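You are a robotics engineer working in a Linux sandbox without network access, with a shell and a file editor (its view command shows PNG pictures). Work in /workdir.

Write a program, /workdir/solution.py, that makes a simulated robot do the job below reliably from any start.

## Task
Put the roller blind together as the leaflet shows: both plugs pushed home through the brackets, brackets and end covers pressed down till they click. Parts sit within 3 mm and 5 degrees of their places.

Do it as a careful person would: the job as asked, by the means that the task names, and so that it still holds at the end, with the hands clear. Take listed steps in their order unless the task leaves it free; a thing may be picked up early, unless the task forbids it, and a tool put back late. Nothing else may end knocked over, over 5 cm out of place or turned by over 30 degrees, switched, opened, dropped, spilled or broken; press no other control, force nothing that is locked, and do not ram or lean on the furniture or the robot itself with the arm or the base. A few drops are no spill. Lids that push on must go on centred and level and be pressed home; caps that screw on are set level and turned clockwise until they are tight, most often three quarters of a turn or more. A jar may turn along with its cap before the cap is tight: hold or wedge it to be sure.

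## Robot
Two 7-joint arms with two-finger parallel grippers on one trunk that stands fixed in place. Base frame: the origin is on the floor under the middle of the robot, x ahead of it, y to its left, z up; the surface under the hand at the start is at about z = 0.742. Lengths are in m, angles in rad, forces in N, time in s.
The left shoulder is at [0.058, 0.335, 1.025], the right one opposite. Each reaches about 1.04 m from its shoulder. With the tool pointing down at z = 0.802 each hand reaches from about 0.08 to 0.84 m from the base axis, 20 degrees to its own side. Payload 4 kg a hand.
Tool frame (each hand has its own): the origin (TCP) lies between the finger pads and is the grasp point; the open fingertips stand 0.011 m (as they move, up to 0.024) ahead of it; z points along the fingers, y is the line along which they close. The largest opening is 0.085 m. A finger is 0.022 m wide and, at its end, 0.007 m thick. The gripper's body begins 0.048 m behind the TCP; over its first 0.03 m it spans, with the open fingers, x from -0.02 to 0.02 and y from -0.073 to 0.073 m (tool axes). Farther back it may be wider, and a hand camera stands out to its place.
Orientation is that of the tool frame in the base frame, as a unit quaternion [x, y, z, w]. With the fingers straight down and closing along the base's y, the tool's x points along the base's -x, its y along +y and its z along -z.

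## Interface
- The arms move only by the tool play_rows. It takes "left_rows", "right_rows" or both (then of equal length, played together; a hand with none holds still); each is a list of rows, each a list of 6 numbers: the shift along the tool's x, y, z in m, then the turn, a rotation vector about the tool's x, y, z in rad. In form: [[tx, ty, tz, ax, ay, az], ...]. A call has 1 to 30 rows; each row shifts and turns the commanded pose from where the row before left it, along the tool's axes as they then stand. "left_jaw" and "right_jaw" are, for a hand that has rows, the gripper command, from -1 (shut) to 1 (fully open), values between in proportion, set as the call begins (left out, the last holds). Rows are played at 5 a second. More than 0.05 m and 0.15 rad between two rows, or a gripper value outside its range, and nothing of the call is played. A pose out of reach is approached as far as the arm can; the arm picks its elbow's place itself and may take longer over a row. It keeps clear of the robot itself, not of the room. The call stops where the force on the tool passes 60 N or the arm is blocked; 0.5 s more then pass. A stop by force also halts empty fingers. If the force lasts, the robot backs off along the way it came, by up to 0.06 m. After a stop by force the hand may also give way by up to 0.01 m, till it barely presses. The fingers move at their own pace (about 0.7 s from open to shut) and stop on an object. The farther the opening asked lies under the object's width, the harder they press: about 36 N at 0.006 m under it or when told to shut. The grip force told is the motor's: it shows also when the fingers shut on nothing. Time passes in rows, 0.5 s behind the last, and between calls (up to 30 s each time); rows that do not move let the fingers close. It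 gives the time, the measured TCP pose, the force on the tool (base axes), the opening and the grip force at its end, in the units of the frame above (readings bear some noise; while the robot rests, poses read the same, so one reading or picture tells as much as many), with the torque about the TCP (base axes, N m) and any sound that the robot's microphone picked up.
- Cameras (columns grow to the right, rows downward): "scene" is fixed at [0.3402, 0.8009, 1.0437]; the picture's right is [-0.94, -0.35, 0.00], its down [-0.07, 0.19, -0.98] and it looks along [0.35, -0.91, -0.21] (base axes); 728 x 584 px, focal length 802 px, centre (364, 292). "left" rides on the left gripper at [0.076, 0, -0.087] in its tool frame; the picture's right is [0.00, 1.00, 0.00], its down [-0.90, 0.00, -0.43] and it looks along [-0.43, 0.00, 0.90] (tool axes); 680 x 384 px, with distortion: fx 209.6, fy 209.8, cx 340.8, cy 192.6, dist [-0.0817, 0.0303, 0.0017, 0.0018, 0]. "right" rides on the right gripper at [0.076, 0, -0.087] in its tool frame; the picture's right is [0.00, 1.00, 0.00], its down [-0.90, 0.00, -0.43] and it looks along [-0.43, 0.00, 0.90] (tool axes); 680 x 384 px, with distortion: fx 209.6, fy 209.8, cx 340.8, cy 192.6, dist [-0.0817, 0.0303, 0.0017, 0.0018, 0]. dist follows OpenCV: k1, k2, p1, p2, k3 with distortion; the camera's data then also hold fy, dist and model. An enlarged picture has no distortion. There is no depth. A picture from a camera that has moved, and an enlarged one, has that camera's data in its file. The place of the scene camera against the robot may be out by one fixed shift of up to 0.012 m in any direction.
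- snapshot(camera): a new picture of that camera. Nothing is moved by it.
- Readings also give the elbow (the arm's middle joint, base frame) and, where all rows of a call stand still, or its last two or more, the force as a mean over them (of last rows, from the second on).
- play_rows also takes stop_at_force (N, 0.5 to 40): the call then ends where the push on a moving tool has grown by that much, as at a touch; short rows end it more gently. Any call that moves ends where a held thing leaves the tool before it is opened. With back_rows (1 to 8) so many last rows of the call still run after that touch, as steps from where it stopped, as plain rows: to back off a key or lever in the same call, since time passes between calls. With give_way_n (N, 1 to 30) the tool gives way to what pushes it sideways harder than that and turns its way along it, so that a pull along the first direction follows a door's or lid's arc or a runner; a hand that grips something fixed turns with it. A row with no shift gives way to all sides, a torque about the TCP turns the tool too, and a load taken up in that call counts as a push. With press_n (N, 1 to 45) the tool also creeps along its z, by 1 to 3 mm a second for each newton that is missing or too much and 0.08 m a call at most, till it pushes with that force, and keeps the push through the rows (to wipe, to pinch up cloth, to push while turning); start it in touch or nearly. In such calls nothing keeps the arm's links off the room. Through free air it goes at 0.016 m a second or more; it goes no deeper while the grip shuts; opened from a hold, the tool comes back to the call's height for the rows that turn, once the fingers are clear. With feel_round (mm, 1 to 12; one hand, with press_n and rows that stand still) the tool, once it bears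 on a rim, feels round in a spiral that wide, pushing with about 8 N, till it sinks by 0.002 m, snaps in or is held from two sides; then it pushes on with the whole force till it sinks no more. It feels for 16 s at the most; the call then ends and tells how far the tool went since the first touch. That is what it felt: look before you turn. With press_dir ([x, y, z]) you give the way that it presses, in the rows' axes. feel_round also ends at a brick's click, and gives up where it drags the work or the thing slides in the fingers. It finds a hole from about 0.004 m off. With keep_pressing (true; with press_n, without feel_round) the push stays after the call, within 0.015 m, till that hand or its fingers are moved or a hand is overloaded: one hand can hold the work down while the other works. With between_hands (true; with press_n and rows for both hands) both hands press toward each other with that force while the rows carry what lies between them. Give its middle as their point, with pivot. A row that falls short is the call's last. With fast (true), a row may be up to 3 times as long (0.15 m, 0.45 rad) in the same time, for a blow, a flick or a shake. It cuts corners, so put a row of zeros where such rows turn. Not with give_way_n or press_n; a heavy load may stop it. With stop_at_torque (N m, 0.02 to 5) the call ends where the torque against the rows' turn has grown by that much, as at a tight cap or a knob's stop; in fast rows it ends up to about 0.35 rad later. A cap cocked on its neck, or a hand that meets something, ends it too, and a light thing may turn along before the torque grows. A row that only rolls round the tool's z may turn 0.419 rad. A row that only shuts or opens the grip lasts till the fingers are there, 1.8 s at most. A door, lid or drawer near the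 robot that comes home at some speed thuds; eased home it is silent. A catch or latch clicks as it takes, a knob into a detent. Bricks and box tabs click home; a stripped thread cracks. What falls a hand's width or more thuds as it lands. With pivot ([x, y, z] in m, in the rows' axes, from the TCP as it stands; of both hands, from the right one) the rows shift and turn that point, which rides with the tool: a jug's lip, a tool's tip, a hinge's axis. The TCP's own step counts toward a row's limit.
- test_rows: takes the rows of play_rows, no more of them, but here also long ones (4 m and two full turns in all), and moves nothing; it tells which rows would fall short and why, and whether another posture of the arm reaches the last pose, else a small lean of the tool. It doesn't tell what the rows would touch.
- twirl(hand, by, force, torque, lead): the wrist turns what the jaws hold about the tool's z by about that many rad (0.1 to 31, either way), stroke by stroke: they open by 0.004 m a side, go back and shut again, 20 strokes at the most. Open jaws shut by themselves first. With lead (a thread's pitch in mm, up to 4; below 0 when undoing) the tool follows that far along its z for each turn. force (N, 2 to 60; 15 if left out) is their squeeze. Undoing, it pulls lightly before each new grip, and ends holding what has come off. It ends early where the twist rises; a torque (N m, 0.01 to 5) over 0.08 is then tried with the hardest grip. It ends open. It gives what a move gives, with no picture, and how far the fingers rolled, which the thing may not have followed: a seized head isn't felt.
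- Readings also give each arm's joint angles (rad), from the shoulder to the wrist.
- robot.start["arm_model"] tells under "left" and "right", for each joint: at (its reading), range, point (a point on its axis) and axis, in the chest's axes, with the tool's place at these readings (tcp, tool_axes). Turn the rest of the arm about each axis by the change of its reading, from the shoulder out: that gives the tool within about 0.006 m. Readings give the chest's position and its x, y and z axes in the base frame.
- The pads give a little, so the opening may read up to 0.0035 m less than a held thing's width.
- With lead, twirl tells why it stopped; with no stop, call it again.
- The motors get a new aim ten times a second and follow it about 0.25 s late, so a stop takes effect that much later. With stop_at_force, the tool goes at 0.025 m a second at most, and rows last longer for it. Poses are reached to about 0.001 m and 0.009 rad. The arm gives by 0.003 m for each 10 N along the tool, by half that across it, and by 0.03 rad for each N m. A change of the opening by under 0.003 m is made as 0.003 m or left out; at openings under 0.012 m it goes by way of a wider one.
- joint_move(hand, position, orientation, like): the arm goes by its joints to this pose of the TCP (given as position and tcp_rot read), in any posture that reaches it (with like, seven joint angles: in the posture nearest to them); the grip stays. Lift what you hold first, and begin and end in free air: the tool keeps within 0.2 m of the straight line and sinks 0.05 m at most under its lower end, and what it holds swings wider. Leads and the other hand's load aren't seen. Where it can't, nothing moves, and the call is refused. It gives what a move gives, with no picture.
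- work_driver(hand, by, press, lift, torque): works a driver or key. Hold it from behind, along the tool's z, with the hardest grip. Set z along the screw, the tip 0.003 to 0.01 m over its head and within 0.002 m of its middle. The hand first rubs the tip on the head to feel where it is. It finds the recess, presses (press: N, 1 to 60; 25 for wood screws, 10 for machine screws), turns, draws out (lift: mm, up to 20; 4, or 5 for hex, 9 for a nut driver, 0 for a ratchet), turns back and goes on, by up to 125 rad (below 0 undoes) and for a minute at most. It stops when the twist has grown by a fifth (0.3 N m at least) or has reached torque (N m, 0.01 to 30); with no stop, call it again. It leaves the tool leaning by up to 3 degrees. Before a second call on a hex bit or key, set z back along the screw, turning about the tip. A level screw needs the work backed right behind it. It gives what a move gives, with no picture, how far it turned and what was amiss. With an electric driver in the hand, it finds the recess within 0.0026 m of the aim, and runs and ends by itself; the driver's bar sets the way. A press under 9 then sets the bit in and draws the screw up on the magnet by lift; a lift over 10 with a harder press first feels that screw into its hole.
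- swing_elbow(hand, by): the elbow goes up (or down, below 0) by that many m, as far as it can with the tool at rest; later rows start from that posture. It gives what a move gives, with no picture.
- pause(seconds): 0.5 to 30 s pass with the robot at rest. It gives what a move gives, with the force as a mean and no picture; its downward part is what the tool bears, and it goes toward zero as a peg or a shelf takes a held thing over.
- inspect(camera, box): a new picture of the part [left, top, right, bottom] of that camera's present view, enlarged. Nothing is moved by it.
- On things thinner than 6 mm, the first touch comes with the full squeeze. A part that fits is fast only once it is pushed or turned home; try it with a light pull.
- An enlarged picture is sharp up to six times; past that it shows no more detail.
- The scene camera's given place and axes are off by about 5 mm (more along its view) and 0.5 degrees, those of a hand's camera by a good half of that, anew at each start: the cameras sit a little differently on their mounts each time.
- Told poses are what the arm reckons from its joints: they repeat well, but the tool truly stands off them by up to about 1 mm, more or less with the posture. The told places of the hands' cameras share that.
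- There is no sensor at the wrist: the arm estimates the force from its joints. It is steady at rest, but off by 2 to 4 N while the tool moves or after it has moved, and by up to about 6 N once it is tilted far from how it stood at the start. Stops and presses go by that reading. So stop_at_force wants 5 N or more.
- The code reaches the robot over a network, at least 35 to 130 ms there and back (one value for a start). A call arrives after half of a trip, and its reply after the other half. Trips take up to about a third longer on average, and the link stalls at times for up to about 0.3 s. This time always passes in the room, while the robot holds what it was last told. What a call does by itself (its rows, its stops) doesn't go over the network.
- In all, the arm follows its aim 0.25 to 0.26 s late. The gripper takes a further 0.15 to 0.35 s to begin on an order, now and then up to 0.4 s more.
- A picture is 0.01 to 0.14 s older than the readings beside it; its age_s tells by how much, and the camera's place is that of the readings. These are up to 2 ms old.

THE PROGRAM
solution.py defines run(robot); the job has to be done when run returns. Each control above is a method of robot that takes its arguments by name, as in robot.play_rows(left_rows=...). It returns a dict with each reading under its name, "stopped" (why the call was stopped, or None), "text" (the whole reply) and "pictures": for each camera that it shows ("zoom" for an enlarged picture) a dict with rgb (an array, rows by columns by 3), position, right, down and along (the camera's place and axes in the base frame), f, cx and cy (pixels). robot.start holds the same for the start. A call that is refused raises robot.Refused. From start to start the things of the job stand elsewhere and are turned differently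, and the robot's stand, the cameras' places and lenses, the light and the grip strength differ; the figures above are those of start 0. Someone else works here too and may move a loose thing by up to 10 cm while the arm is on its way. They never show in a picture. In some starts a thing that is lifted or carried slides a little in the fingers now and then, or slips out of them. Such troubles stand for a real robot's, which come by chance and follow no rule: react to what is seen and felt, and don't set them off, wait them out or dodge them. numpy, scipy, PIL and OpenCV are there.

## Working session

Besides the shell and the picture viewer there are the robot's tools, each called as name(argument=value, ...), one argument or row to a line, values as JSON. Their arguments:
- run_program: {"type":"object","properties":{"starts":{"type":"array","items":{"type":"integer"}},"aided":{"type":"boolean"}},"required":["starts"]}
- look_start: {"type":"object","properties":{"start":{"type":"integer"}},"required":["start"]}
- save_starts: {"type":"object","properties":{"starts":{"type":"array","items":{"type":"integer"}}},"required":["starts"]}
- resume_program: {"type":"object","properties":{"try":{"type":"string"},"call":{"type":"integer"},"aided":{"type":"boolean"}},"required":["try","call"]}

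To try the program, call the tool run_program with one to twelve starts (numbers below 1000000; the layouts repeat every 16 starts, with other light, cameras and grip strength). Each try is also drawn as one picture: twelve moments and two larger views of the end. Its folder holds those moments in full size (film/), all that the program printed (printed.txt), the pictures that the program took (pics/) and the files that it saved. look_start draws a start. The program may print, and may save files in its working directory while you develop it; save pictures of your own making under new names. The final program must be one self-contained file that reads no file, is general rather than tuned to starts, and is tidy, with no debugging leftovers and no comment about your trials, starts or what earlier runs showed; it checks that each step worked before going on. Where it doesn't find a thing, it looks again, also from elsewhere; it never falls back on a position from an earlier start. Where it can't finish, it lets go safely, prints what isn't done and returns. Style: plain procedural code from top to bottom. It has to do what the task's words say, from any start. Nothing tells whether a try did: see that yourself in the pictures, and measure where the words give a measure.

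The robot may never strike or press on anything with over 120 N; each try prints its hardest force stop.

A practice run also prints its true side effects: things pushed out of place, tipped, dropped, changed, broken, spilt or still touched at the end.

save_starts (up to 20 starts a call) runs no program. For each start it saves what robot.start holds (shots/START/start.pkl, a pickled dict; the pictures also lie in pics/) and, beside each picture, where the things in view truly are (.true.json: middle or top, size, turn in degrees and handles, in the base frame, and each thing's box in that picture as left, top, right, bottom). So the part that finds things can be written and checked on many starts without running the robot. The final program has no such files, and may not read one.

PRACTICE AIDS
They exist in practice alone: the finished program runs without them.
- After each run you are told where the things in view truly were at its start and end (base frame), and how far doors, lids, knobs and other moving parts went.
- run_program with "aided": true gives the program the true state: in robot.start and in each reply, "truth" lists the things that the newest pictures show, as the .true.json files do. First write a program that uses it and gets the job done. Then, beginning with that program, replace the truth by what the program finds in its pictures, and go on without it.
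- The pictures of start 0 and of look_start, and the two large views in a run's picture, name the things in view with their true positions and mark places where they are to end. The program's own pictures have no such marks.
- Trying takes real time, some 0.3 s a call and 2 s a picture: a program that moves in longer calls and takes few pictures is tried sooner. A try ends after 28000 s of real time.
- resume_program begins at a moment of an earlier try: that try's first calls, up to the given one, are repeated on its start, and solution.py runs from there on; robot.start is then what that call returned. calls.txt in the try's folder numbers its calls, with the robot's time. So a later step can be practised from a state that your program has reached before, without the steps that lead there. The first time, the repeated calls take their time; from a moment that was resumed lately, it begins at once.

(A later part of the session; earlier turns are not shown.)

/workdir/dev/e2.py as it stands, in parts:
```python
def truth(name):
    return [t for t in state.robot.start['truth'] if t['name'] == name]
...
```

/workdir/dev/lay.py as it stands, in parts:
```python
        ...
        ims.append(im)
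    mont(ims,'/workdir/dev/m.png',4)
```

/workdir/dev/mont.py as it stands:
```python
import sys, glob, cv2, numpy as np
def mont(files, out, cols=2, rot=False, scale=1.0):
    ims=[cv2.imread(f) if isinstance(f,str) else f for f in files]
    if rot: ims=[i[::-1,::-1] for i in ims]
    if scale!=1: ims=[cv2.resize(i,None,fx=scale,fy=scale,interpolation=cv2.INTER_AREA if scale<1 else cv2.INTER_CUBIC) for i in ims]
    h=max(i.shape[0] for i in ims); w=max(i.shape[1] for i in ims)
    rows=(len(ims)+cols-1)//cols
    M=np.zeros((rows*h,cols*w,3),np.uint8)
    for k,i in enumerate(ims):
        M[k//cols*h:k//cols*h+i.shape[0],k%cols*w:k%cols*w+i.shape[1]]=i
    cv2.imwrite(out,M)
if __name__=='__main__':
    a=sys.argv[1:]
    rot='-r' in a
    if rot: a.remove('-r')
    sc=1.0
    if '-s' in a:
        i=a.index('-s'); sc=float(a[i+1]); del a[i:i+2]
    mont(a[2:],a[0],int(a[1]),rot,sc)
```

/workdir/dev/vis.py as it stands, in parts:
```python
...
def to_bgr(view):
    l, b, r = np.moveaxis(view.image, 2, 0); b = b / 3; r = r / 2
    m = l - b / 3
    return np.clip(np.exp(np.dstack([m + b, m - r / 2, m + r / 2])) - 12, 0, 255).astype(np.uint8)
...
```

run_program(
  starts=[0,1,2,3,4,5,6,7,8,9,10,11],
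  aided=true,
)

```text
start 0: the program ran to its end; ended at 32 s after 12 calls; force stops 0; side effects: none; picture: runs/008_start0/film.png
truly, at the start (base frame, m): blind rail middle [0.646, 0.036, 0.751], turned -90.0 degrees; blind roller middle [0.504, 0.071, 0.77], turned -98.0 degrees; spring plug middle [0.691, 0.341, 0.759], turned -157.0 degrees; idle plug middle [0.654, -0.238, 0.759], turned -104.0 degrees; blind bracket middle [0.746, 0.218, 0.773], turned -84.0 degrees; blind bracket middle [0.751, 0.168, 0.773], turned -84.0 degrees; end cover middle [0.737, 0.049, 0.755], turned 159.0 degrees; end cover middle [0.731, -0.165, 0.755], turned 45.0 degrees; plug rest middle [0.529, -0.2, 0.75], turned -93.0 degrees; plug rest middle [0.561, 0.321, 0.75], turned 87.0 degrees; roller rest middle [0.504, 0.071, 0.748], turned -98.0 degrees; backup power module middle [0.505, -0.351, 0.761], turned -93.0 degrees; data module middle [0.595, -0.356, 0.761], turned -93.0 degrees; switch module middle [0.684, -0.362, 0.761], turned -93.0 degrees; bracket rest middle [0.748, 0.193, 0.748], turned -84.0 degrees; network module middle [0.5, -0.431, 0.761], turned -93.0 degrees
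truly, at the end (base frame, m): blind rail middle [0.646, 0.036, 0.751], turned -90.0 degrees; blind roller middle [0.504, 0.071, 0.77], turned -98.0 degrees; spring plug middle [0.691, 0.341, 0.759], turned -157.0 degrees; idle plug middle [0.654, -0.238, 0.759], turned -104.0 degrees; blind bracket middle [0.746, 0.218, 0.773], turned -84.0 degrees; blind bracket middle [0.751, 0.168, 0.773], turned -84.0 degrees; end cover middle [0.737, 0.049, 0.755], turned 159.0 degrees; end cover middle [0.731, -0.165, 0.755], turned 45.0 degrees; plug rest middle [0.561, 0.321, 0.75], turned 87.0 degrees; plug rest middle [0.529, -0.2, 0.75], turned -93.0 degrees; bracket rest middle [0.748, 0.193, 0.748], turned -84.0 degrees; roller blind leaflet middle [0.905, -0.02, 0.875], turned -94.0 degrees; roller rest middle [0.504, 0.071, 0.748], turned -98.0 degrees; data module middle [0.595, -0.356, 0.761], turned -93.0 degrees; switch module middle [0.684, -0.362, 0.761], turned -93.0 degrees; backup power module middle [0.505, -0.351, 0.761], turned -93.0 degrees
t 32.1

start 1: the program ran to its end; ended at 31 s after 12 calls; force stops 0; side effects: none; picture: runs/008_start1/film.png
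truly, at the start (base frame, m): blind rail middle [0.539, 0.136, 0.757], turned -96.0 degrees; blind roller middle [0.384, 0.105, 0.776], turned -100.0 degrees; spring plug middle [0.563, 0.407, 0.765], turned -131.0 degrees; idle plug middle [0.496, -0.106, 0.765], turned 17.0 degrees; blind bracket middle [0.638, 0.232, 0.779], turned -91.0 degrees; blind bracket middle [0.637, 0.182, 0.779], turned -91.0 degrees; end cover middle [0.637, 0.014, 0.76], turned 104.0 degrees; end cover middle [0.567, -0.196, 0.76], turned -149.0 degrees; plug rest middle [0.428, -0.137, 0.756], turned 84.0 degrees; plug rest middle [0.48, 0.372, 0.756], turned 84.0 degrees; backup power module middle [0.397, -0.297, 0.766], turned -96.0 degrees; data module middle [0.486, -0.306, 0.766], turned -96.0 degrees; switch module middle [0.576, -0.315, 0.766], turned -96.0 degrees; bracket rest middle [0.638, 0.207, 0.754], turned -91.0 degrees; network module middle [0.389, -0.376, 0.766], turned -96.0 degrees; power module middle [0.478, -0.386, 0.766], turned -96.0 degrees
truly, at the end (base frame, m): blind rail middle [0.539, 0.136, 0.757], turned -96.0 degrees; blind roller middle [0.384, 0.105, 0.776], turned -100.0 degrees; spring plug middle [0.563, 0.407, 0.765], turned -131.0 degrees; idle plug middle [0.496, -0.106, 0.765], turned 17.0 degrees; blind bracket middle [0.638, 0.232, 0.779], turned -91.0 degrees; blind bracket middle [0.637, 0.182, 0.779], turned -91.0 degrees; end cover middle [0.637, 0.014, 0.76], turned 104.0 degrees; end cover middle [0.567, -0.196, 0.76], turned -149.0 degrees; bracket rest middle [0.638, 0.207, 0.754], turned -91.0 degrees; plug rest middle [0.48, 0.372, 0.756], turned 84.0 degrees; roller blind leaflet middle [0.871, 0.079, 0.881], turned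 -99.0 degrees; plug rest middle [0.428, -0.137, 0.756], turned 84.0 degrees; switch module middle [0.576, -0.315, 0.766], turned -96.0 degrees; data module middle [0.486, -0.306, 0.766], turned -96.0 degrees; screen module middle [0.568, -0.395, 0.766], turned -96.0 degrees; backup power module middle [0.397, -0.297, 0.766], turned -96.0 degrees
t 31.1

start 2: the program ran to its end; ended at 32 s after 12 calls; force stops 0; side effects: none; picture: runs/008_start2/film.png
truly, at the start (base frame, m): blind rail middle [0.518, 0.053, 0.748], turned -91.0 degrees; blind roller middle [0.401, 0.05, 0.767], turned -92.0 degrees; spring plug middle [0.367, 0.382, 0.756], turned 72.0 degrees; idle plug middle [0.605, -0.236, 0.756], turned 90.0 degrees; blind bracket middle [0.603, 0.279, 0.77], turned -59.0 degrees; blind bracket middle [0.628, 0.236, 0.77], turned -59.0 degrees; end cover middle [0.651, 0.099, 0.751], turned 77.0 degrees; end cover middle [0.663, -0.14, 0.751], turned -163.0 degrees; plug rest middle [0.463, -0.19, 0.747], turned -89.0 degrees; plug rest middle [0.401, 0.315, 0.747], turned 66.0 degrees; roller rest middle [0.401, 0.05, 0.744], turned -92.0 degrees; bracket rest middle [0.616, 0.257, 0.745], turned -59.0 degrees; backup power module middle [0.45, -0.343, 0.757], turned -89.0 degrees; data module middle [0.54, -0.341, 0.757], turned -89.0 degrees; switch module middle [0.63, -0.34, 0.757], turned -89.0 degrees
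truly, at the end (base frame, m): blind rail middle [0.518, 0.053, 0.748], turned -91.0 degrees; blind roller middle [0.401, 0.05, 0.767], turned -92.0 degrees; spring plug middle [0.367, 0.382, 0.756], turned 72.0 degrees; idle plug middle [0.605, -0.236, 0.756], turned 90.0 degrees; blind bracket middle [0.603, 0.279, 0.77], turned -59.0 degrees; blind bracket middle [0.628, 0.236, 0.77], turned -59.0 degrees; end cover middle [0.651, 0.099, 0.751], turned 77.0 degrees; end cover middle [0.663, -0.14, 0.751], turned -163.0 degrees; bracket rest middle [0.616, 0.257, 0.745], turned -59.0 degrees; plug rest middle [0.463, -0.19, 0.747], turned -89.0 degrees; roller blind leaflet middle [0.898, 0.074, 0.872], turned -90.0 degrees; switch module middle [0.63, -0.34, 0.757], turned -89.0 degrees; plug rest middle [0.401, 0.315, 0.747], turned 66.0 degrees; data module middle [0.54, -0.341, 0.757], turned -89.0 degrees; roller rest middle [0.401, 0.05, 0.744], turned -92.0 degrees; backup power module middle [0.45, -0.343, 0.757], turned -89.0 degrees
t 31.5

start 3: the program ran to its end; ended at 31 s after 12 calls; force stops 0; side effects: none; picture: runs/008_start3/film.png
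truly, at the start (base frame, m): blind rail middle [0.604, 0.25, 0.757], turned 91.0 degrees; blind roller middle [0.522, 0.115, 0.776], turned -92.0 degrees; spring plug middle [0.424, 0.424, 0.765], turned -36.0 degrees; idle plug middle [0.528, -0.197, 0.765], turned -40.0 degrees; blind bracket middle [0.721, 0.286, 0.779], turned -73.0 degrees; blind bracket middle [0.735, 0.238, 0.779], turned -73.0 degrees; end cover middle [0.704, -0.088, 0.761], turned -55.0 degrees; end cover middle [0.597, -0.024, 0.761], turned -174.0 degrees; plug rest middle [0.516, 0.436, 0.756], turned 67.0 degrees; plug rest middle [0.504, -0.121, 0.756], turned -91.0 degrees; roller rest middle [0.522, 0.115, 0.754], turned -92.0 degrees; bracket rest middle [0.728, 0.262, 0.754], turned -73.0 degrees; backup power module middle [0.485, -0.273, 0.767], turned -91.0 degrees; data module middle [0.575, -0.275, 0.767], turned -91.0 degrees
truly, at the end (base frame, m): blind rail middle [0.604, 0.25, 0.757], turned 91.0 degrees; blind roller middle [0.522, 0.115, 0.776], turned -92.0 degrees; spring plug middle [0.424, 0.424, 0.765], turned -36.0 degrees; idle plug middle [0.528, -0.197, 0.765], turned -40.0 degrees; blind bracket middle [0.721, 0.286, 0.779], turned -73.0 degrees; blind bracket middle [0.735, 0.238, 0.779], turned -73.0 degrees; end cover middle [0.704, -0.088, 0.761], turned -55.0 degrees; end cover middle [0.597, -0.024, 0.761], turned -174.0 degrees; bracket rest middle [0.728, 0.262, 0.754], turned -73.0 degrees; plug rest middle [0.504, -0.121, 0.756], turned -91.0 degrees; plug rest middle [0.516, 0.436, 0.756], turned 67.0 degrees; switch module middle [0.665, -0.277, 0.767], turned -91.0 degrees; data module middle [0.575, -0.275, 0.767], turned -91.0 degrees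; backup power module middle [0.485, -0.273, 0.767], turned -91.0 degrees; roller rest middle [0.522, 0.115, 0.754], turned -92.0 degrees; screen module middle [0.663, -0.357, 0.767], turned -91.0 degrees
t 31.1

start 4: the program ran to its end; ended at 32 s after 12 calls; force stops 0; side effects: none; picture: runs/008_start4/film.png
truly, at the start (base frame, m): blind rail middle [0.528, 0.101, 0.743], turned -90.0 degrees; blind roller middle [0.326, 0.065, 0.756], turned -85.0 degrees; spring plug middle [0.538, 0.362, 0.75], turned 152.0 degrees; idle plug middle [0.403, -0.097, 0.751], turned -8.0 degrees; blind bracket middle [0.64, 0.172, 0.765], turned -89.0 degrees; blind bracket middle [0.641, 0.122, 0.765], turned -89.0 degrees; end cover middle [0.639, 0.028, 0.746], turned 154.0 degrees; end cover middle [0.621, -0.193, 0.746], turned 54.0 degrees; plug rest middle [0.399, 0.356, 0.741], turned 93.0 degrees; roller rest middle [0.392, 0.101, 0.739], turned -87.0 degrees; plug rest middle [0.425, -0.165, 0.741], turned -87.0 degrees; bracket rest middle [0.64, 0.147, 0.74], turned -89.0 degrees; roller blind leaflet middle [0.811, 0.117, 0.866], turned -89.0 degrees; backup power module middle [0.418, -0.318, 0.752], turned -87.0 degrees
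truly, at the end (base frame, m): blind rail middle [0.528, 0.101, 0.743], turned -90.0 degrees; blind roller middle [0.326, 0.065, 0.756], turned -85.0 degrees; spring plug middle [0.538, 0.362, 0.75], turned 152.0 degrees; idle plug middle [0.403, -0.097, 0.751], turned -8.0 degrees; blind bracket middle [0.64, 0.172, 0.765], turned -89.0 degrees; blind bracket middle [0.641, 0.122, 0.765], turned -89.0 degrees; end cover middle [0.639, 0.028, 0.746], turned 154.0 degrees; end cover middle [0.621, -0.193, 0.746], turned 54.0 degrees; roller blind leaflet middle [0.811, 0.117, 0.866], turned -89.0 degrees; bracket rest middle [0.64, 0.147, 0.74], turned -89.0 degrees; switch module middle [0.598, -0.309, 0.752], turned -87.0 degrees; plug rest middle [0.425, -0.165, 0.741], turned -87.0 degrees; plug rest middle [0.399, 0.356, 0.741], turned 93.0 degrees; data module middle [0.508, -0.314, 0.752], turned -87.0 degrees; screen module middle [0.602, -0.389, 0.752], turned -87.0 degrees; backup power module middle [0.418, -0.318, 0.752], turned -87.0 degrees
t 32.2

start 5: the program ran to its end; ended at 33 s after 12 calls; force stops 0; side effects: none; picture: runs/008_start5/film.png
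truly, at the start (base frame, m): blind rail middle [0.547, 0.1, 0.752], turned -103.0 degrees; blind roller middle [0.416, 0.09, 0.771], turned -104.0 degrees; spring plug middle [0.537, 0.363, 0.76], turned -75.0 degrees; idle plug middle [0.638, -0.155, 0.76], turned -55.0 degrees; blind bracket middle [0.714, 0.211, 0.774], turned -119.0 degrees; blind bracket middle [0.69, 0.167, 0.774], turned -119.0 degrees; end cover middle [0.69, 0.072, 0.768], turned -103.0 degrees; end cover middle [0.648, 0.001, 0.755], turned 114.0 degrees; plug rest middle [0.472, 0.375, 0.751], turned 85.0 degrees; plug rest middle [0.43, -0.145, 0.751], turned -95.0 degrees; roller rest middle [0.416, 0.09, 0.748], turned -104.0 degrees; bracket rest middle [0.702, 0.189, 0.749], turned -119.0 degrees; backup power module middle [0.403, -0.296, 0.761], turned -95.0 degrees; data module middle [0.493, -0.303, 0.761], turned -95.0 degrees; switch module middle [0.582, -0.31, 0.761], turned -95.0 degrees; network module middle [0.397, -0.375, 0.761], turned -95.0 degrees
truly, at the end (base frame, m): blind rail middle [0.547, 0.1, 0.752], turned -103.0 degrees; blind roller middle [0.416, 0.09, 0.771], turned -104.0 degrees; spring plug middle [0.537, 0.363, 0.76], turned -75.0 degrees; idle plug middle [0.638, -0.155, 0.76], turned -55.0 degrees; blind bracket middle [0.714, 0.211, 0.774], turned -119.0 degrees; blind bracket middle [0.69, 0.167, 0.774], turned -119.0 degrees; end cover middle [0.69, 0.072, 0.768], turned -103.0 degrees; end cover middle [0.648, 0.001, 0.755], turned 114.0 degrees; plug rest middle [0.472, 0.375, 0.751], turned 85.0 degrees; bracket rest middle [0.702, 0.189, 0.749], turned -119.0 degrees; switch module middle [0.582, -0.31, 0.761], turned -95.0 degrees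; plug rest middle [0.43, -0.145, 0.751], turned -95.0 degrees; roller blind leaflet middle [0.884, 0.086, 0.876], turned -91.0 degrees; data module middle [0.493, -0.303, 0.761], turned -95.0 degrees; roller rest middle [0.416, 0.09, 0.748], turned -104.0 degrees; screen module middle [0.576, -0.39, 0.761], turned -95.0 degrees
t 32.6

start 6: the program ran to its end; ended at 32 s after 12 calls; force stops 0; side effects: none; picture: runs/008_start6/film.png
truly, at the start (base frame, m): blind rail middle [0.602, 0.032, 0.743], turned -100.0 degrees; blind roller middle [0.467, 0.023, 0.762], turned -97.0 degrees; spring plug middle [0.47, 0.345, 0.751], turned -124.0 degrees; idle plug middle [0.673, -0.241, 0.752], turned 24.0 degrees; blind bracket middle [0.759, 0.121, 0.765], turned -98.0 degrees; blind bracket middle [0.752, 0.071, 0.765], turned -98.0 degrees; end cover middle [0.722, -0.076, 0.747], turned -24.0 degrees; end cover middle [0.733, -0.165, 0.747], turned 112.0 degrees; plug rest middle [0.483, -0.239, 0.759], turned -97.0 degrees; roller rest middle [0.467, 0.023, 0.74], turned -97.0 degrees; plug rest middle [0.542, 0.272, 0.742], turned 83.0 degrees; data module middle [0.54, -0.406, 0.753], turned -97.0 degrees; backup power module middle [0.45, -0.396, 0.753], turned -97.0 degrees; switch module middle [0.629, -0.417, 0.753], turned -97.0 degrees; bracket rest middle [0.755, 0.096, 0.741], turned -98.0 degrees; network module middle [0.441, -0.476, 0.753], turned -97.0 degrees
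truly, at the end (base frame, m): blind rail middle [0.602, 0.032, 0.743], turned -100.0 degrees; blind roller middle [0.467, 0.023, 0.762], turned -97.0 degrees; spring plug middle [0.47, 0.345, 0.751], turned -124.0 degrees; idle plug middle [0.673, -0.241, 0.752], turned 24.0 degrees; blind bracket middle [0.759, 0.121, 0.765], turned -98.0 degrees; blind bracket middle [0.752, 0.071, 0.765], turned -98.0 degrees; end cover middle [0.722, -0.076, 0.747], turned -24.0 degrees; end cover middle [0.733, -0.165, 0.747], turned 112.0 degrees; plug rest middle [0.542, 0.272, 0.742], turned 83.0 degrees; plug rest middle [0.483, -0.239, 0.759], turned -97.0 degrees; roller rest middle [0.467, 0.023, 0.74], turned -97.0 degrees; bracket rest middle [0.755, 0.096, 0.741], turned -98.0 degrees; roller blind leaflet middle [0.934, -0.006, 0.867], turned -100.0 degrees; switch module middle [0.629, -0.417, 0.753], turned -97.0 degrees; data module middle [0.54, -0.406, 0.753], turned -97.0 degrees; backup power module middle [0.45, -0.396, 0.753], turned -97.0 degrees
t 31.3

start 7: the program ran to its end; ended at 36 s after 12 calls; force stops 0; side effects: none; picture: runs/008_start7/film.png
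truly, at the start (base frame, m): blind rail middle [0.57, 0.103, 0.754], turned -95.0 degrees; blind roller middle [0.436, 0.114, 0.773], turned -96.0 degrees; spring plug middle [0.554, 0.362, 0.762], turned -135.0 degrees; idle plug middle [0.356, -0.021, 0.762], turned 83.0 degrees; blind bracket middle [0.73, 0.141, 0.776], turned -116.0 degrees; blind bracket middle [0.708, 0.096, 0.776], turned -116.0 degrees; end cover middle [0.727, -0.049, 0.757], turned -125.0 degrees; end cover middle [0.575, -0.175, 0.757], turned 176.0 degrees; plug rest middle [0.449, 0.381, 0.753], turned 110.0 degrees; plug rest middle [0.448, -0.155, 0.753], turned -95.0 degrees; roller rest middle [0.436, 0.114, 0.75], turned -96.0 degrees; backup power module middle [0.419, -0.306, 0.763], turned -95.0 degrees; data module middle [0.509, -0.314, 0.763], turned -95.0 degrees; bracket rest middle [0.719, 0.119, 0.751], turned -116.0 degrees
truly, at the end (base frame, m): blind rail middle [0.57, 0.103, 0.754], turned -95.0 degrees; blind roller middle [0.436, 0.114, 0.773], turned -96.0 degrees; spring plug middle [0.554, 0.362, 0.762], turned -135.0 degrees; idle plug middle [0.356, -0.021, 0.762], turned 83.0 degrees; blind bracket middle [0.73, 0.141, 0.776], turned -116.0 degrees; blind bracket middle [0.708, 0.096, 0.776], turned -116.0 degrees; end cover middle [0.727, -0.049, 0.757], turned -125.0 degrees; end cover middle [0.575, -0.175, 0.757], turned 176.0 degrees; plug rest middle [0.449, 0.381, 0.753], turned 110.0 degrees; plug rest middle [0.448, -0.155, 0.753], turned -95.0 degrees; roller blind leaflet middle [0.899, 0.019, 0.878], turned -92.0 degrees; bracket rest middle [0.719, 0.119, 0.751], turned -116.0 degrees; switch module middle [0.599, -0.322, 0.763], turned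 -95.0 degrees; data module middle [0.509, -0.314, 0.763], turned -95.0 degrees; roller rest middle [0.436, 0.114, 0.75], turned -96.0 degrees; backup power module middle [0.419, -0.306, 0.763], turned -95.0 degrees
t 35.5

start 8: the program ran to its end; ended at 31 s after 12 calls; force stops 0; side effects: none; picture: runs/008_start8/film.png
truly, at the start (base frame, m): blind rail middle [0.447, 0.206, 0.752], turned -93.0 degrees; blind roller middle [0.329, 0.171, 0.771], turned -80.0 degrees; spring plug middle [0.434, 0.511, 0.76], turned -25.0 degrees; idle plug middle [0.554, -0.051, 0.76], turned 8.0 degrees; blind bracket middle [0.559, 0.309, 0.774], turned -108.0 degrees; blind bracket middle [0.544, 0.261, 0.774], turned -108.0 degrees; end cover middle [0.56, 0.171, 0.756], turned -109.0 degrees; end cover middle [0.452, -0.126, 0.756], turned 53.0 degrees; plug rest middle [0.358, -0.069, 0.751], turned -88.0 degrees; roller rest middle [0.329, 0.171, 0.749], turned -80.0 degrees; plug rest middle [0.336, 0.452, 0.751], turned 92.0 degrees; backup power module middle [0.349, -0.222, 0.762], turned -88.0 degrees; data module middle [0.439, -0.218, 0.762], turned -88.0 degrees; switch module middle [0.529, -0.215, 0.762], turned -88.0 degrees; bracket rest middle [0.552, 0.285, 0.749], turned -108.0 degrees; network module middle [0.352, -0.302, 0.762], turned -88.0 degrees
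truly, at the end (base frame, m): blind rail middle [0.447, 0.206, 0.752], turned -93.0 degrees; blind roller middle [0.329, 0.171, 0.771], turned -80.0 degrees; spring plug middle [0.434, 0.511, 0.76], turned -25.0 degrees; idle plug middle [0.554, -0.051, 0.76], turned 8.0 degrees; blind bracket middle [0.559, 0.309, 0.774], turned -108.0 degrees; blind bracket middle [0.544, 0.261, 0.774], turned -108.0 degrees; end cover middle [0.56, 0.171, 0.756], turned -109.0 degrees; end cover middle [0.452, -0.126, 0.756], turned 53.0 degrees; roller blind leaflet middle [0.774, 0.259, 0.876], turned -94.0 degrees; bracket rest middle [0.552, 0.285, 0.749], turned -108.0 degrees; switch module middle [0.529, -0.215, 0.762], turned -88.0 degrees; screen module middle [0.532, -0.295, 0.762], turned -88.0 degrees; data module middle [0.439, -0.218, 0.762], turned -88.0 degrees; power module middle [0.442, -0.298, 0.762], turned -88.0 degrees; plug rest middle [0.358, -0.069, 0.751], turned -88.0 degrees; backup power module middle [0.349, -0.222, 0.762], turned -88.0 degrees
t 30.9

start 9: the program ran to its end; ended at 32 s after 12 calls; force stops 0; side effects: none; picture: runs/008_start9/film.png
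truly, at the start (base frame, m): blind rail middle [0.53, 0.008, 0.746], turned -102.0 degrees; blind roller middle [0.404, 0.052, 0.765], turned -105.0 degrees; spring plug middle [0.596, 0.278, 0.754], turned -134.0 degrees; idle plug middle [0.353, -0.157, 0.754], turned -28.0 degrees; blind bracket middle [0.703, 0.132, 0.768], turned -115.0 degrees; blind bracket middle [0.682, 0.086, 0.768], turned -115.0 degrees; end cover middle [0.632, -0.084, 0.75], turned 168.0 degrees; end cover middle [0.546, -0.287, 0.75], turned 47.0 degrees; plug rest middle [0.498, 0.281, 0.745], turned 83.0 degrees; plug rest middle [0.437, -0.237, 0.745], turned -97.0 degrees; bracket rest middle [0.693, 0.109, 0.744], turned -115.0 degrees; backup power module middle [0.404, -0.387, 0.756], turned -97.0 degrees; data module middle [0.494, -0.397, 0.756], turned -97.0 degrees
truly, at the end (base frame, m): blind rail middle [0.53, 0.008, 0.746], turned -102.0 degrees; blind roller middle [0.404, 0.052, 0.765], turned -105.0 degrees; spring plug middle [0.596, 0.278, 0.754], turned -134.0 degrees; idle plug middle [0.353, -0.157, 0.754], turned -28.0 degrees; blind bracket middle [0.703, 0.132, 0.768], turned -115.0 degrees; blind bracket middle [0.682, 0.086, 0.768], turned -115.0 degrees; end cover middle [0.632, -0.084, 0.75], turned 168.0 degrees; end cover middle [0.546, -0.287, 0.75], turned 47.0 degrees; roller blind leaflet middle [0.852, -0.046, 0.87], turned -96.0 degrees; plug rest middle [0.498, 0.281, 0.745], turned 83.0 degrees; bracket rest middle [0.693, 0.109, 0.744], turned -115.0 degrees; plug rest middle [0.437, -0.237, 0.745], turned -97.0 degrees; roller rest middle [0.404, 0.052, 0.743], turned -105.0 degrees; switch module middle [0.583, -0.408, 0.756], turned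 -97.0 degrees; data module middle [0.494, -0.397, 0.756], turned -97.0 degrees
t 31.8

start 10: the program ran to its end; ended at 31 s after 12 calls; force stops 0; side effects: none; picture: runs/008_start10/film.png
truly, at the start (base frame, m): blind rail middle [0.481, 0.262, 0.747], turned -86.0 degrees; blind roller middle [0.351, 0.238, 0.766], turned -86.0 degrees; spring plug middle [0.307, 0.487, 0.755], turned 119.0 degrees; idle plug middle [0.481, -0.004, 0.755], turned 97.0 degrees; blind bracket middle [0.598, 0.416, 0.769], turned -101.0 degrees; blind bracket middle [0.588, 0.367, 0.769], turned -101.0 degrees; end cover middle [0.63, 0.256, 0.75], turned 35.0 degrees; end cover middle [0.595, 0.097, 0.75], turned 25.0 degrees; plug rest middle [0.424, -0.045, 0.746], turned -86.0 degrees; backup power module middle [0.419, -0.199, 0.756], turned -86.0 degrees; data module middle [0.509, -0.193, 0.756], turned -86.0 degrees; roller rest middle [0.351, 0.238, 0.743], turned -86.0 degrees; plug rest middle [0.391, 0.474, 0.746], turned 93.0 degrees; network module middle [0.424, -0.278, 0.756], turned -86.0 degrees; switch module middle [0.599, -0.187, 0.756], turned -86.0 degrees; power module middle [0.514, -0.272, 0.756], turned -86.0 degrees
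truly, at the end (base frame, m): blind rail middle [0.481, 0.262, 0.747], turned -86.0 degrees; blind roller middle [0.351, 0.238, 0.766], turned -86.0 degrees; spring plug middle [0.307, 0.487, 0.755], turned 119.0 degrees; idle plug middle [0.481, -0.004, 0.755], turned 97.0 degrees; blind bracket middle [0.598, 0.416, 0.769], turned -101.0 degrees; blind bracket middle [0.588, 0.367, 0.769], turned -101.0 degrees; end cover middle [0.63, 0.256, 0.75], turned 35.0 degrees; end cover middle [0.595, 0.097, 0.75], turned 25.0 degrees; roller blind leaflet middle [0.806, 0.304, 0.871], turned -90.0 degrees; bracket rest middle [0.593, 0.391, 0.744], turned -101.0 degrees; switch module middle [0.599, -0.187, 0.756], turned -86.0 degrees; data module middle [0.509, -0.193, 0.756], turned -86.0 degrees; screen module middle [0.604, -0.266, 0.756], turned -86.0 degrees; power module middle [0.514, -0.272, 0.756], turned -86.0 degrees; plug rest middle [0.424, -0.045, 0.746], turned -86.0 degrees; backup power module middle [0.419, -0.199, 0.756], turned -86.0 degrees
t 30.6

start 11: the program ran to its end; ended at 32 s after 12 calls; force stops 0; side effects: none; picture: runs/008_start11/film.png
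truly, at the start (base frame, m): blind rail middle [0.411, 0.088, 0.757], turned -93.0 degrees; blind roller middle [0.309, 0.116, 0.776], turned -92.0 degrees; spring plug middle [0.279, 0.424, 0.765], turned -78.0 degrees; idle plug middle [0.269, -0.122, 0.765], turned 83.0 degrees; blind bracket middle [0.591, 0.228, 0.779], turned -80.0 degrees; blind bracket middle [0.6, 0.179, 0.779], turned -80.0 degrees; end cover middle [0.505, -0.003, 0.761], turned 171.0 degrees; end cover middle [0.538, -0.133, 0.761], turned 154.0 degrees; roller rest middle [0.309, 0.116, 0.754], turned -92.0 degrees; plug rest middle [0.347, -0.175, 0.756], turned -91.0 degrees; plug rest middle [0.356, 0.347, 0.756], turned 89.0 degrees; bracket rest middle [0.596, 0.203, 0.754], turned -80.0 degrees; data module middle [0.42, -0.328, 0.767], turned -91.0 degrees; backup power module middle [0.33, -0.327, 0.767], turned -91.0 degrees; roller blind leaflet middle [0.761, -0.048, 0.881], turned -89.0 degrees; switch module middle [0.51, -0.33, 0.767], turned -91.0 degrees
truly, at the end (base frame, m): blind rail middle [0.411, 0.088, 0.757], turned -93.0 degrees; blind roller middle [0.309, 0.116, 0.776], turned -92.0 degrees; spring plug middle [0.279, 0.424, 0.765], turned -78.0 degrees; idle plug middle [0.269, -0.122, 0.765], turned 83.0 degrees; blind bracket middle [0.591, 0.228, 0.779], turned -80.0 degrees; blind bracket middle [0.6, 0.179, 0.779], turned -80.0 degrees; end cover middle [0.505, -0.003, 0.761], turned 171.0 degrees; end cover middle [0.538, -0.133, 0.761], turned 154.0 degrees; roller blind leaflet middle [0.761, -0.048, 0.881], turned -89.0 degrees; bracket rest middle [0.596, 0.203, 0.754], turned -80.0 degrees; switch module middle [0.51, -0.33, 0.767],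 turned -91.0 degrees; plug rest middle [0.356, 0.347, 0.756], turned 89.0 degrees; plug rest middle [0.347, -0.175, 0.756], turned -91.0 degrees; data module middle [0.42, -0.328, 0.767], turned -91.0 degrees; screen module middle [0.508, -0.41, 0.767], turned -91.0 degrees
t 31.4
```

run_program(
  starts=[12,13,14,15,21,36],
  aided=true,
)

```text
start 12: the program ran to its end; ended at 35 s after 12 calls; force stops 0; side effects: none; picture: runs/009_start12/film.png
truly, at the start (base frame, m): blind rail middle [0.63, 0.087, 0.746], turned 92.0 degrees; blind roller middle [0.516, 0.092, 0.765], turned -96.0 degrees; spring plug middle [0.468, 0.355, 0.754], turned 27.0 degrees; idle plug middle [0.477, -0.213, 0.754], turned 42.0 degrees; blind bracket middle [0.751, 0.22, 0.768], turned -125.0 degrees; blind bracket middle [0.722, 0.179, 0.768], turned -125.0 degrees; end cover middle [0.732, 0.045, 0.749], turned -72.0 degrees; end cover middle [0.793, -0.143, 0.749], turned 142.0 degrees; roller rest middle [0.516, 0.092, 0.742], turned -96.0 degrees; plug rest middle [0.545, 0.329, 0.745], turned 91.0 degrees; plug rest middle [0.556, -0.193, 0.745], turned -89.0 degrees
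truly, at the end (base frame, m): blind rail middle [0.63, 0.087, 0.746], turned 92.0 degrees; blind roller middle [0.516, 0.092, 0.765], turned -96.0 degrees; spring plug middle [0.468, 0.355, 0.754], turned 27.0 degrees; idle plug middle [0.477, -0.213, 0.754], turned 42.0 degrees; blind bracket middle [0.751, 0.22, 0.768], turned -125.0 degrees; blind bracket middle [0.722, 0.179, 0.768], turned -125.0 degrees; end cover middle [0.732, 0.045, 0.749], turned -72.0 degrees; end cover middle [0.793, -0.143, 0.749], turned 142.0 degrees; plug rest middle [0.545, 0.329, 0.745], turned 91.0 degrees; plug rest middle [0.556, -0.193, 0.745], turned -89.0 degrees; bracket rest middle [0.736, 0.199, 0.743], turned -125.0 degrees; roller rest middle [0.516, 0.092, 0.742], turned -96.0 degrees; data module middle [0.635, -0.343, 0.755], turned -89.0 degrees; switch module middle [0.725, -0.341, 0.755], turned -89.0 degrees; backup power module middle [0.545, -0.345, 0.755], turned -89.0 degrees; roller blind leaflet middle [0.972, 0.018, 0.87], turned -85.0 degrees
t 34.6

start 13: the program ran to its end; ended at 32 s after 12 calls; force stops 0; side effects: none; picture: runs/009_start13/film.png
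truly, at the start (base frame, m): blind rail middle [0.628, 0.11, 0.749], turned -94.0 degrees; blind roller middle [0.517, 0.069, 0.768], turned -99.0 degrees; spring plug middle [0.653, 0.379, 0.757], turned 172.0 degrees; idle plug middle [0.44, -0.201, 0.757], turned -61.0 degrees; blind bracket middle [0.724, 0.149, 0.771], turned -100.0 degrees; blind bracket middle [0.715, 0.1, 0.771], turned -100.0 degrees; end cover middle [0.71, -0.187, 0.752], turned 18.0 degrees; end cover middle [0.623, -0.163, 0.752], turned 89.0 degrees; plug rest middle [0.527, -0.187, 0.748], turned -93.0 degrees; plug rest middle [0.553, 0.334, 0.748], turned 87.0 degrees; roller rest middle [0.517, 0.069, 0.745], turned -99.0 degrees; backup power module middle [0.504, -0.339, 0.758], turned -93.0 degrees; data module middle [0.594, -0.343, 0.758], turned -93.0 degrees; switch module middle [0.684, -0.348, 0.758], turned -93.0 degrees; network module middle [0.5, -0.419, 0.758], turned -93.0 degrees; power module middle [0.59, -0.423, 0.758], turned -93.0 degrees
truly, at the end (base frame, m): blind rail middle [0.628, 0.11, 0.749], turned -94.0 degrees; blind roller middle [0.517, 0.069, 0.768], turned -99.0 degrees; spring plug middle [0.653, 0.379, 0.757], turned 172.0 degrees; idle plug middle [0.44, -0.201, 0.757], turned -61.0 degrees; blind bracket middle [0.724, 0.149, 0.771], turned -100.0 degrees; blind bracket middle [0.715, 0.1, 0.771], turned -100.0 degrees; end cover middle [0.71, -0.187, 0.752], turned 18.0 degrees; end cover middle [0.623, -0.163, 0.752], turned 89.0 degrees; plug rest middle [0.553, 0.334, 0.748], turned 87.0 degrees; plug rest middle [0.527, -0.187, 0.748], turned -93.0 degrees; roller rest middle [0.517, 0.069, 0.745], turned -99.0 degrees; bracket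 rest middle [0.72, 0.125, 0.746], turned -100.0 degrees; data module middle [0.594, -0.343, 0.758], turned -93.0 degrees; switch module middle [0.684, -0.348, 0.758], turned -93.0 degrees; backup power module middle [0.504, -0.339, 0.758], turned -93.0 degrees; roller blind leaflet middle [0.928, 0.101, 0.873], turned -86.0 degrees
t 32.2

start 14: the program ran to its end; ended at 32 s after 12 calls; force stops 0; side effects: none; picture: runs/009_start14/film.png
truly, at the start (base frame, m): blind rail middle [0.595, 0.145, 0.745], turned 88.0 degrees; blind roller middle [0.484, 0.181, 0.764], turned -79.0 degrees; spring plug middle [0.413, 0.519, 0.753], turned -119.0 degrees; idle plug middle [0.419, -0.176, 0.754], turned 66.0 degrees; blind bracket middle [0.684, 0.278, 0.767], turned -84.0 degrees; blind bracket middle [0.69, 0.229, 0.767], turned -84.0 degrees; end cover middle [0.687, 0.07, 0.749], turned -140.0 degrees; end cover middle [0.724, -0.031, 0.749], turned 57.0 degrees; plug rest middle [0.457, 0.423, 0.744], turned 98.0 degrees; plug rest middle [0.5, -0.116, 0.744], turned -92.0 degrees; backup power module middle [0.48, -0.268, 0.755], turned -92.0 degrees; roller rest middle [0.484, 0.181, 0.742], turned -79.0 degrees; data module middle [0.57, -0.271, 0.755], turned -92.0 degrees; network module middle [0.477, -0.348, 0.755], turned -92.0 degrees; bracket rest middle [0.687, 0.253, 0.743], turned -84.0 degrees
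truly, at the end (base frame, m): blind rail middle [0.595, 0.145, 0.745], turned 88.0 degrees; blind roller middle [0.484, 0.181, 0.764], turned -79.0 degrees; spring plug middle [0.413, 0.519, 0.753], turned -119.0 degrees; idle plug middle [0.419, -0.176, 0.754], turned 66.0 degrees; blind bracket middle [0.684, 0.278, 0.767], turned -84.0 degrees; blind bracket middle [0.69, 0.229, 0.767], turned -84.0 degrees; end cover middle [0.687, 0.07, 0.749], turned -140.0 degrees; end cover middle [0.724, -0.031, 0.749], turned 57.0 degrees; bracket rest middle [0.687, 0.253, 0.743], turned -84.0 degrees; plug rest middle [0.5, -0.116, 0.744], turned -92.0 degrees; switch module middle [0.66, -0.274, 0.755], turned -92.0 degrees; data module middle [0.57, -0.271, 0.755], turned -92.0 degrees; plug rest middle [0.457, 0.423, 0.744], turned 98.0 degrees; backup power module middle [0.48, -0.268, 0.755], turned -92.0 degrees; roller rest middle [0.484, 0.181, 0.742], turned -79.0 degrees; screen module middle [0.657, -0.354, 0.755], turned -92.0 degrees
t 31.8

start 15: the program ran to its end; ended at 31 s after 12 calls; force stops 0; side effects: none; picture: runs/009_start15/film.png
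truly, at the start (base frame, m): blind rail middle [0.561, 0.209, 0.739], turned -88.0 degrees; blind roller middle [0.443, 0.171, 0.758], turned -83.0 degrees; spring plug middle [0.692, 0.471, 0.747], turned -19.0 degrees; idle plug middle [0.654, -0.068, 0.747], turned 77.0 degrees; blind bracket middle [0.684, 0.293, 0.761], turned -57.0 degrees; blind bracket middle [0.711, 0.251, 0.761], turned -57.0 degrees; end cover middle [0.665, 0.085, 0.743], turned -63.0 degrees; end cover middle [0.748, 0.043, 0.743], turned 115.0 degrees; plug rest middle [0.51, -0.062, 0.738], turned -87.0 degrees; backup power module middle [0.504, -0.215, 0.749], turned -87.0 degrees; plug rest middle [0.479, 0.459, 0.738], turned 93.0 degrees; roller rest middle [0.443, 0.171, 0.736], turned -83.0 degrees; data module middle [0.594, -0.21, 0.749], turned -87.0 degrees; network module middle [0.509, -0.295, 0.749], turned -87.0 degrees; switch module middle [0.684, -0.204, 0.749], turned -87.0 degrees; power module middle [0.599, -0.289, 0.749], turned -87.0 degrees
truly, at the end (base frame, m): blind rail middle [0.561, 0.209, 0.739], turned -88.0 degrees; blind roller middle [0.443, 0.171, 0.758], turned -83.0 degrees; spring plug middle [0.692, 0.471, 0.747], turned -19.0 degrees; idle plug middle [0.654, -0.068, 0.747], turned 77.0 degrees; blind bracket middle [0.684, 0.293, 0.761], turned -57.0 degrees; blind bracket middle [0.711, 0.251, 0.761], turned -57.0 degrees; end cover middle [0.665, 0.085, 0.743], turned -63.0 degrees; end cover middle [0.748, 0.043, 0.743], turned 115.0 degrees; switch module middle [0.684, -0.204, 0.749], turned -87.0 degrees; bracket rest middle [0.698, 0.272, 0.736], turned -57.0 degrees; data module middle [0.594, -0.21, 0.749], turned -87.0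 degrees; plug rest middle [0.51, -0.062, 0.738], turned -87.0 degrees; backup power module middle [0.504, -0.215, 0.749], turned -87.0 degrees; screen module middle [0.688, -0.284, 0.749], turned -87.0 degrees; power module middle [0.599, -0.289, 0.749], turned -87.0 degrees; plug rest middle [0.479, 0.459, 0.738], turned 93.0 degrees
t 31.1

start 21: the program ran to its end; ended at 32 s after 12 calls; force stops 0; side effects: none; picture: runs/009_start21/film.png
truly, at the start (base frame, m): blind rail middle [0.547, 0.1, 0.752], turned -103.0 degrees; blind roller middle [0.416, 0.09, 0.771], turned -104.0 degrees; spring plug middle [0.537, 0.363, 0.76], turned -75.0 degrees; idle plug middle [0.638, -0.155, 0.76], turned -55.0 degrees; blind bracket middle [0.714, 0.211, 0.774], turned -119.0 degrees; blind bracket middle [0.69, 0.167, 0.774], turned -119.0 degrees; end cover middle [0.69, 0.072, 0.768], turned -103.0 degrees; end cover middle [0.648, 0.001, 0.755], turned 114.0 degrees; plug rest middle [0.472, 0.375, 0.751], turned 85.0 degrees; roller rest middle [0.416, 0.09, 0.748], turned -104.0 degrees; plug rest middle [0.43, -0.145, 0.751], turned -95.0 degrees; bracket rest middle [0.702, 0.189, 0.749], turned -119.0 degrees; backup power module middle [0.403, -0.296, 0.761], turned -95.0 degrees; data module middle [0.493, -0.303, 0.761], turned -95.0 degrees
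truly, at the end (base frame, m): blind rail middle [0.547, 0.1, 0.752], turned -103.0 degrees; blind roller middle [0.416, 0.09, 0.771], turned -104.0 degrees; spring plug middle [0.537, 0.363, 0.76], turned -75.0 degrees; idle plug middle [0.638, -0.155, 0.76], turned -55.0 degrees; blind bracket middle [0.714, 0.211, 0.774], turned -119.0 degrees; blind bracket middle [0.69, 0.167, 0.774], turned -119.0 degrees; end cover middle [0.69, 0.072, 0.768], turned -103.0 degrees; end cover middle [0.648, 0.001, 0.755], turned 114.0 degrees; plug rest middle [0.472, 0.375, 0.751], turned 85.0 degrees; bracket rest middle [0.702, 0.189, 0.749], turned -119.0 degrees; switch module middle [0.582, -0.31, 0.761], turned -95.0 degrees; plug rest middle [0.43, -0.145, 0.751], turned -95.0 degrees; roller blind leaflet middle [0.884, 0.086, 0.876], turned -91.0 degrees; data module middle [0.493, -0.303, 0.761], turned -95.0 degrees; roller rest middle [0.416, 0.09, 0.748], turned -104.0 degrees; screen module middle [0.576, -0.39, 0.761], turned -95.0 degrees
t 32.1

start 36: the program ran to its end; ended at 33 s after 12 calls; force stops 0; side effects: none; picture: runs/009_start36/film.png
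truly, at the start (base frame, m): blind rail middle [0.528, 0.1, 0.743], turned -90.0 degrees; blind roller middle [0.326, 0.065, 0.756], turned -85.0 degrees; spring plug middle [0.538, 0.362, 0.75], turned 152.0 degrees; idle plug middle [0.403, -0.097, 0.751], turned -8.0 degrees; blind bracket middle [0.64, 0.172, 0.765], turned -89.0 degrees; blind bracket middle [0.641, 0.122, 0.765], turned -89.0 degrees; end cover middle [0.639, 0.027, 0.746], turned 154.0 degrees; end cover middle [0.621, -0.194, 0.746], turned 54.0 degrees; plug rest middle [0.425, -0.165, 0.741], turned -87.0 degrees; roller rest middle [0.392, 0.101, 0.739], turned -87.0 degrees; plug rest middle [0.399, 0.356, 0.741], turned 93.0 degrees; data module middle [0.507, -0.314, 0.752], turned -87.0 degrees; backup power module middle [0.418, -0.318, 0.752], turned -87.0 degrees; bracket rest middle [0.641, 0.147, 0.74], turned -89.0 degrees; switch module middle [0.597, -0.309, 0.752], turned -87.0 degrees; roller blind leaflet middle [0.811, 0.117, 0.866], turned -89.0 degrees
truly, at the end (base frame, m): blind rail middle [0.528, 0.1, 0.743], turned -90.0 degrees; blind roller middle [0.326, 0.065, 0.756], turned -85.0 degrees; spring plug middle [0.538, 0.362, 0.75], turned 152.0 degrees; idle plug middle [0.403, -0.097, 0.751], turned -8.0 degrees; blind bracket middle [0.64, 0.172, 0.765], turned -89.0 degrees; blind bracket middle [0.641, 0.122, 0.765], turned -89.0 degrees; end cover middle [0.639, 0.027, 0.746], turned 154.0 degrees; end cover middle [0.621, -0.194, 0.746], turned 54.0 degrees; roller blind leaflet middle [0.811, 0.117, 0.866], turned -89.0 degrees; bracket rest middle [0.641, 0.147, 0.74], turned -89.0 degrees; switch module middle [0.597, -0.309, 0.752], turned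 -87.0 degrees; plug rest middle [0.425, -0.165, 0.741], turned -87.0 degrees; plug rest middle [0.399, 0.356, 0.741], turned 93.0 degrees; data module middle [0.507, -0.314, 0.752], turned -87.0 degrees; screen module middle [0.601, -0.389, 0.752], turned -87.0 degrees; backup power module middle [0.418, -0.318, 0.752], turned -87.0 degrees
t 32.6
```

```bash
cd /workdir; cat > dev/sv.py <<'EOF'
exec(open('/workdir/dev/vis.py').read())
def load(s):
    f = sorted(glob.glob('/workdir/runs/00[89]_start%d/survey.pkl' % s))[-1]
    d = pickle.load(open(f, 'rb'))
    views = []; truth = {}
    for v, t in d['log'] + [(None, d['truth'])]:
        for q in t or []: truth[(q['name'], tuple(np.round(q['centre'], 2)))] = q
        if v is None: continue
        v = Record(**v); v.image = v.image.astype(np.float32); v.shift = np.eye(4); views.append(v)
    return views, list(truth.values())
STARTS = list(range(16)) + [21, 36]
EOF
cat > dev/t4.py <<'EOF'
exec(open('/workdir/dev/sv.py').read())
ims=[]
for s in STARTS:
    views,_=load(s)
    g=[to_bgr(v)[::-1,::-1] if False else to_bgr(v) for v in views]
    im=np.vstack([np.hstack(g[4:6]),np.hstack(g[2:4]),np.hstack(g[0:2])])
    im=cv2.resize(im,None,fx=.36,fy=.36,interpolation=cv2.INTER_AREA); cv2.putText(im,str(s),(5,20),0,.7,(0,0,255),2)
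    ims.append(im)
mont(ims[:16],'/workdir/dev/m.png',4)
EOF
python3 dev/t4.py
```

```text
(no output)
```

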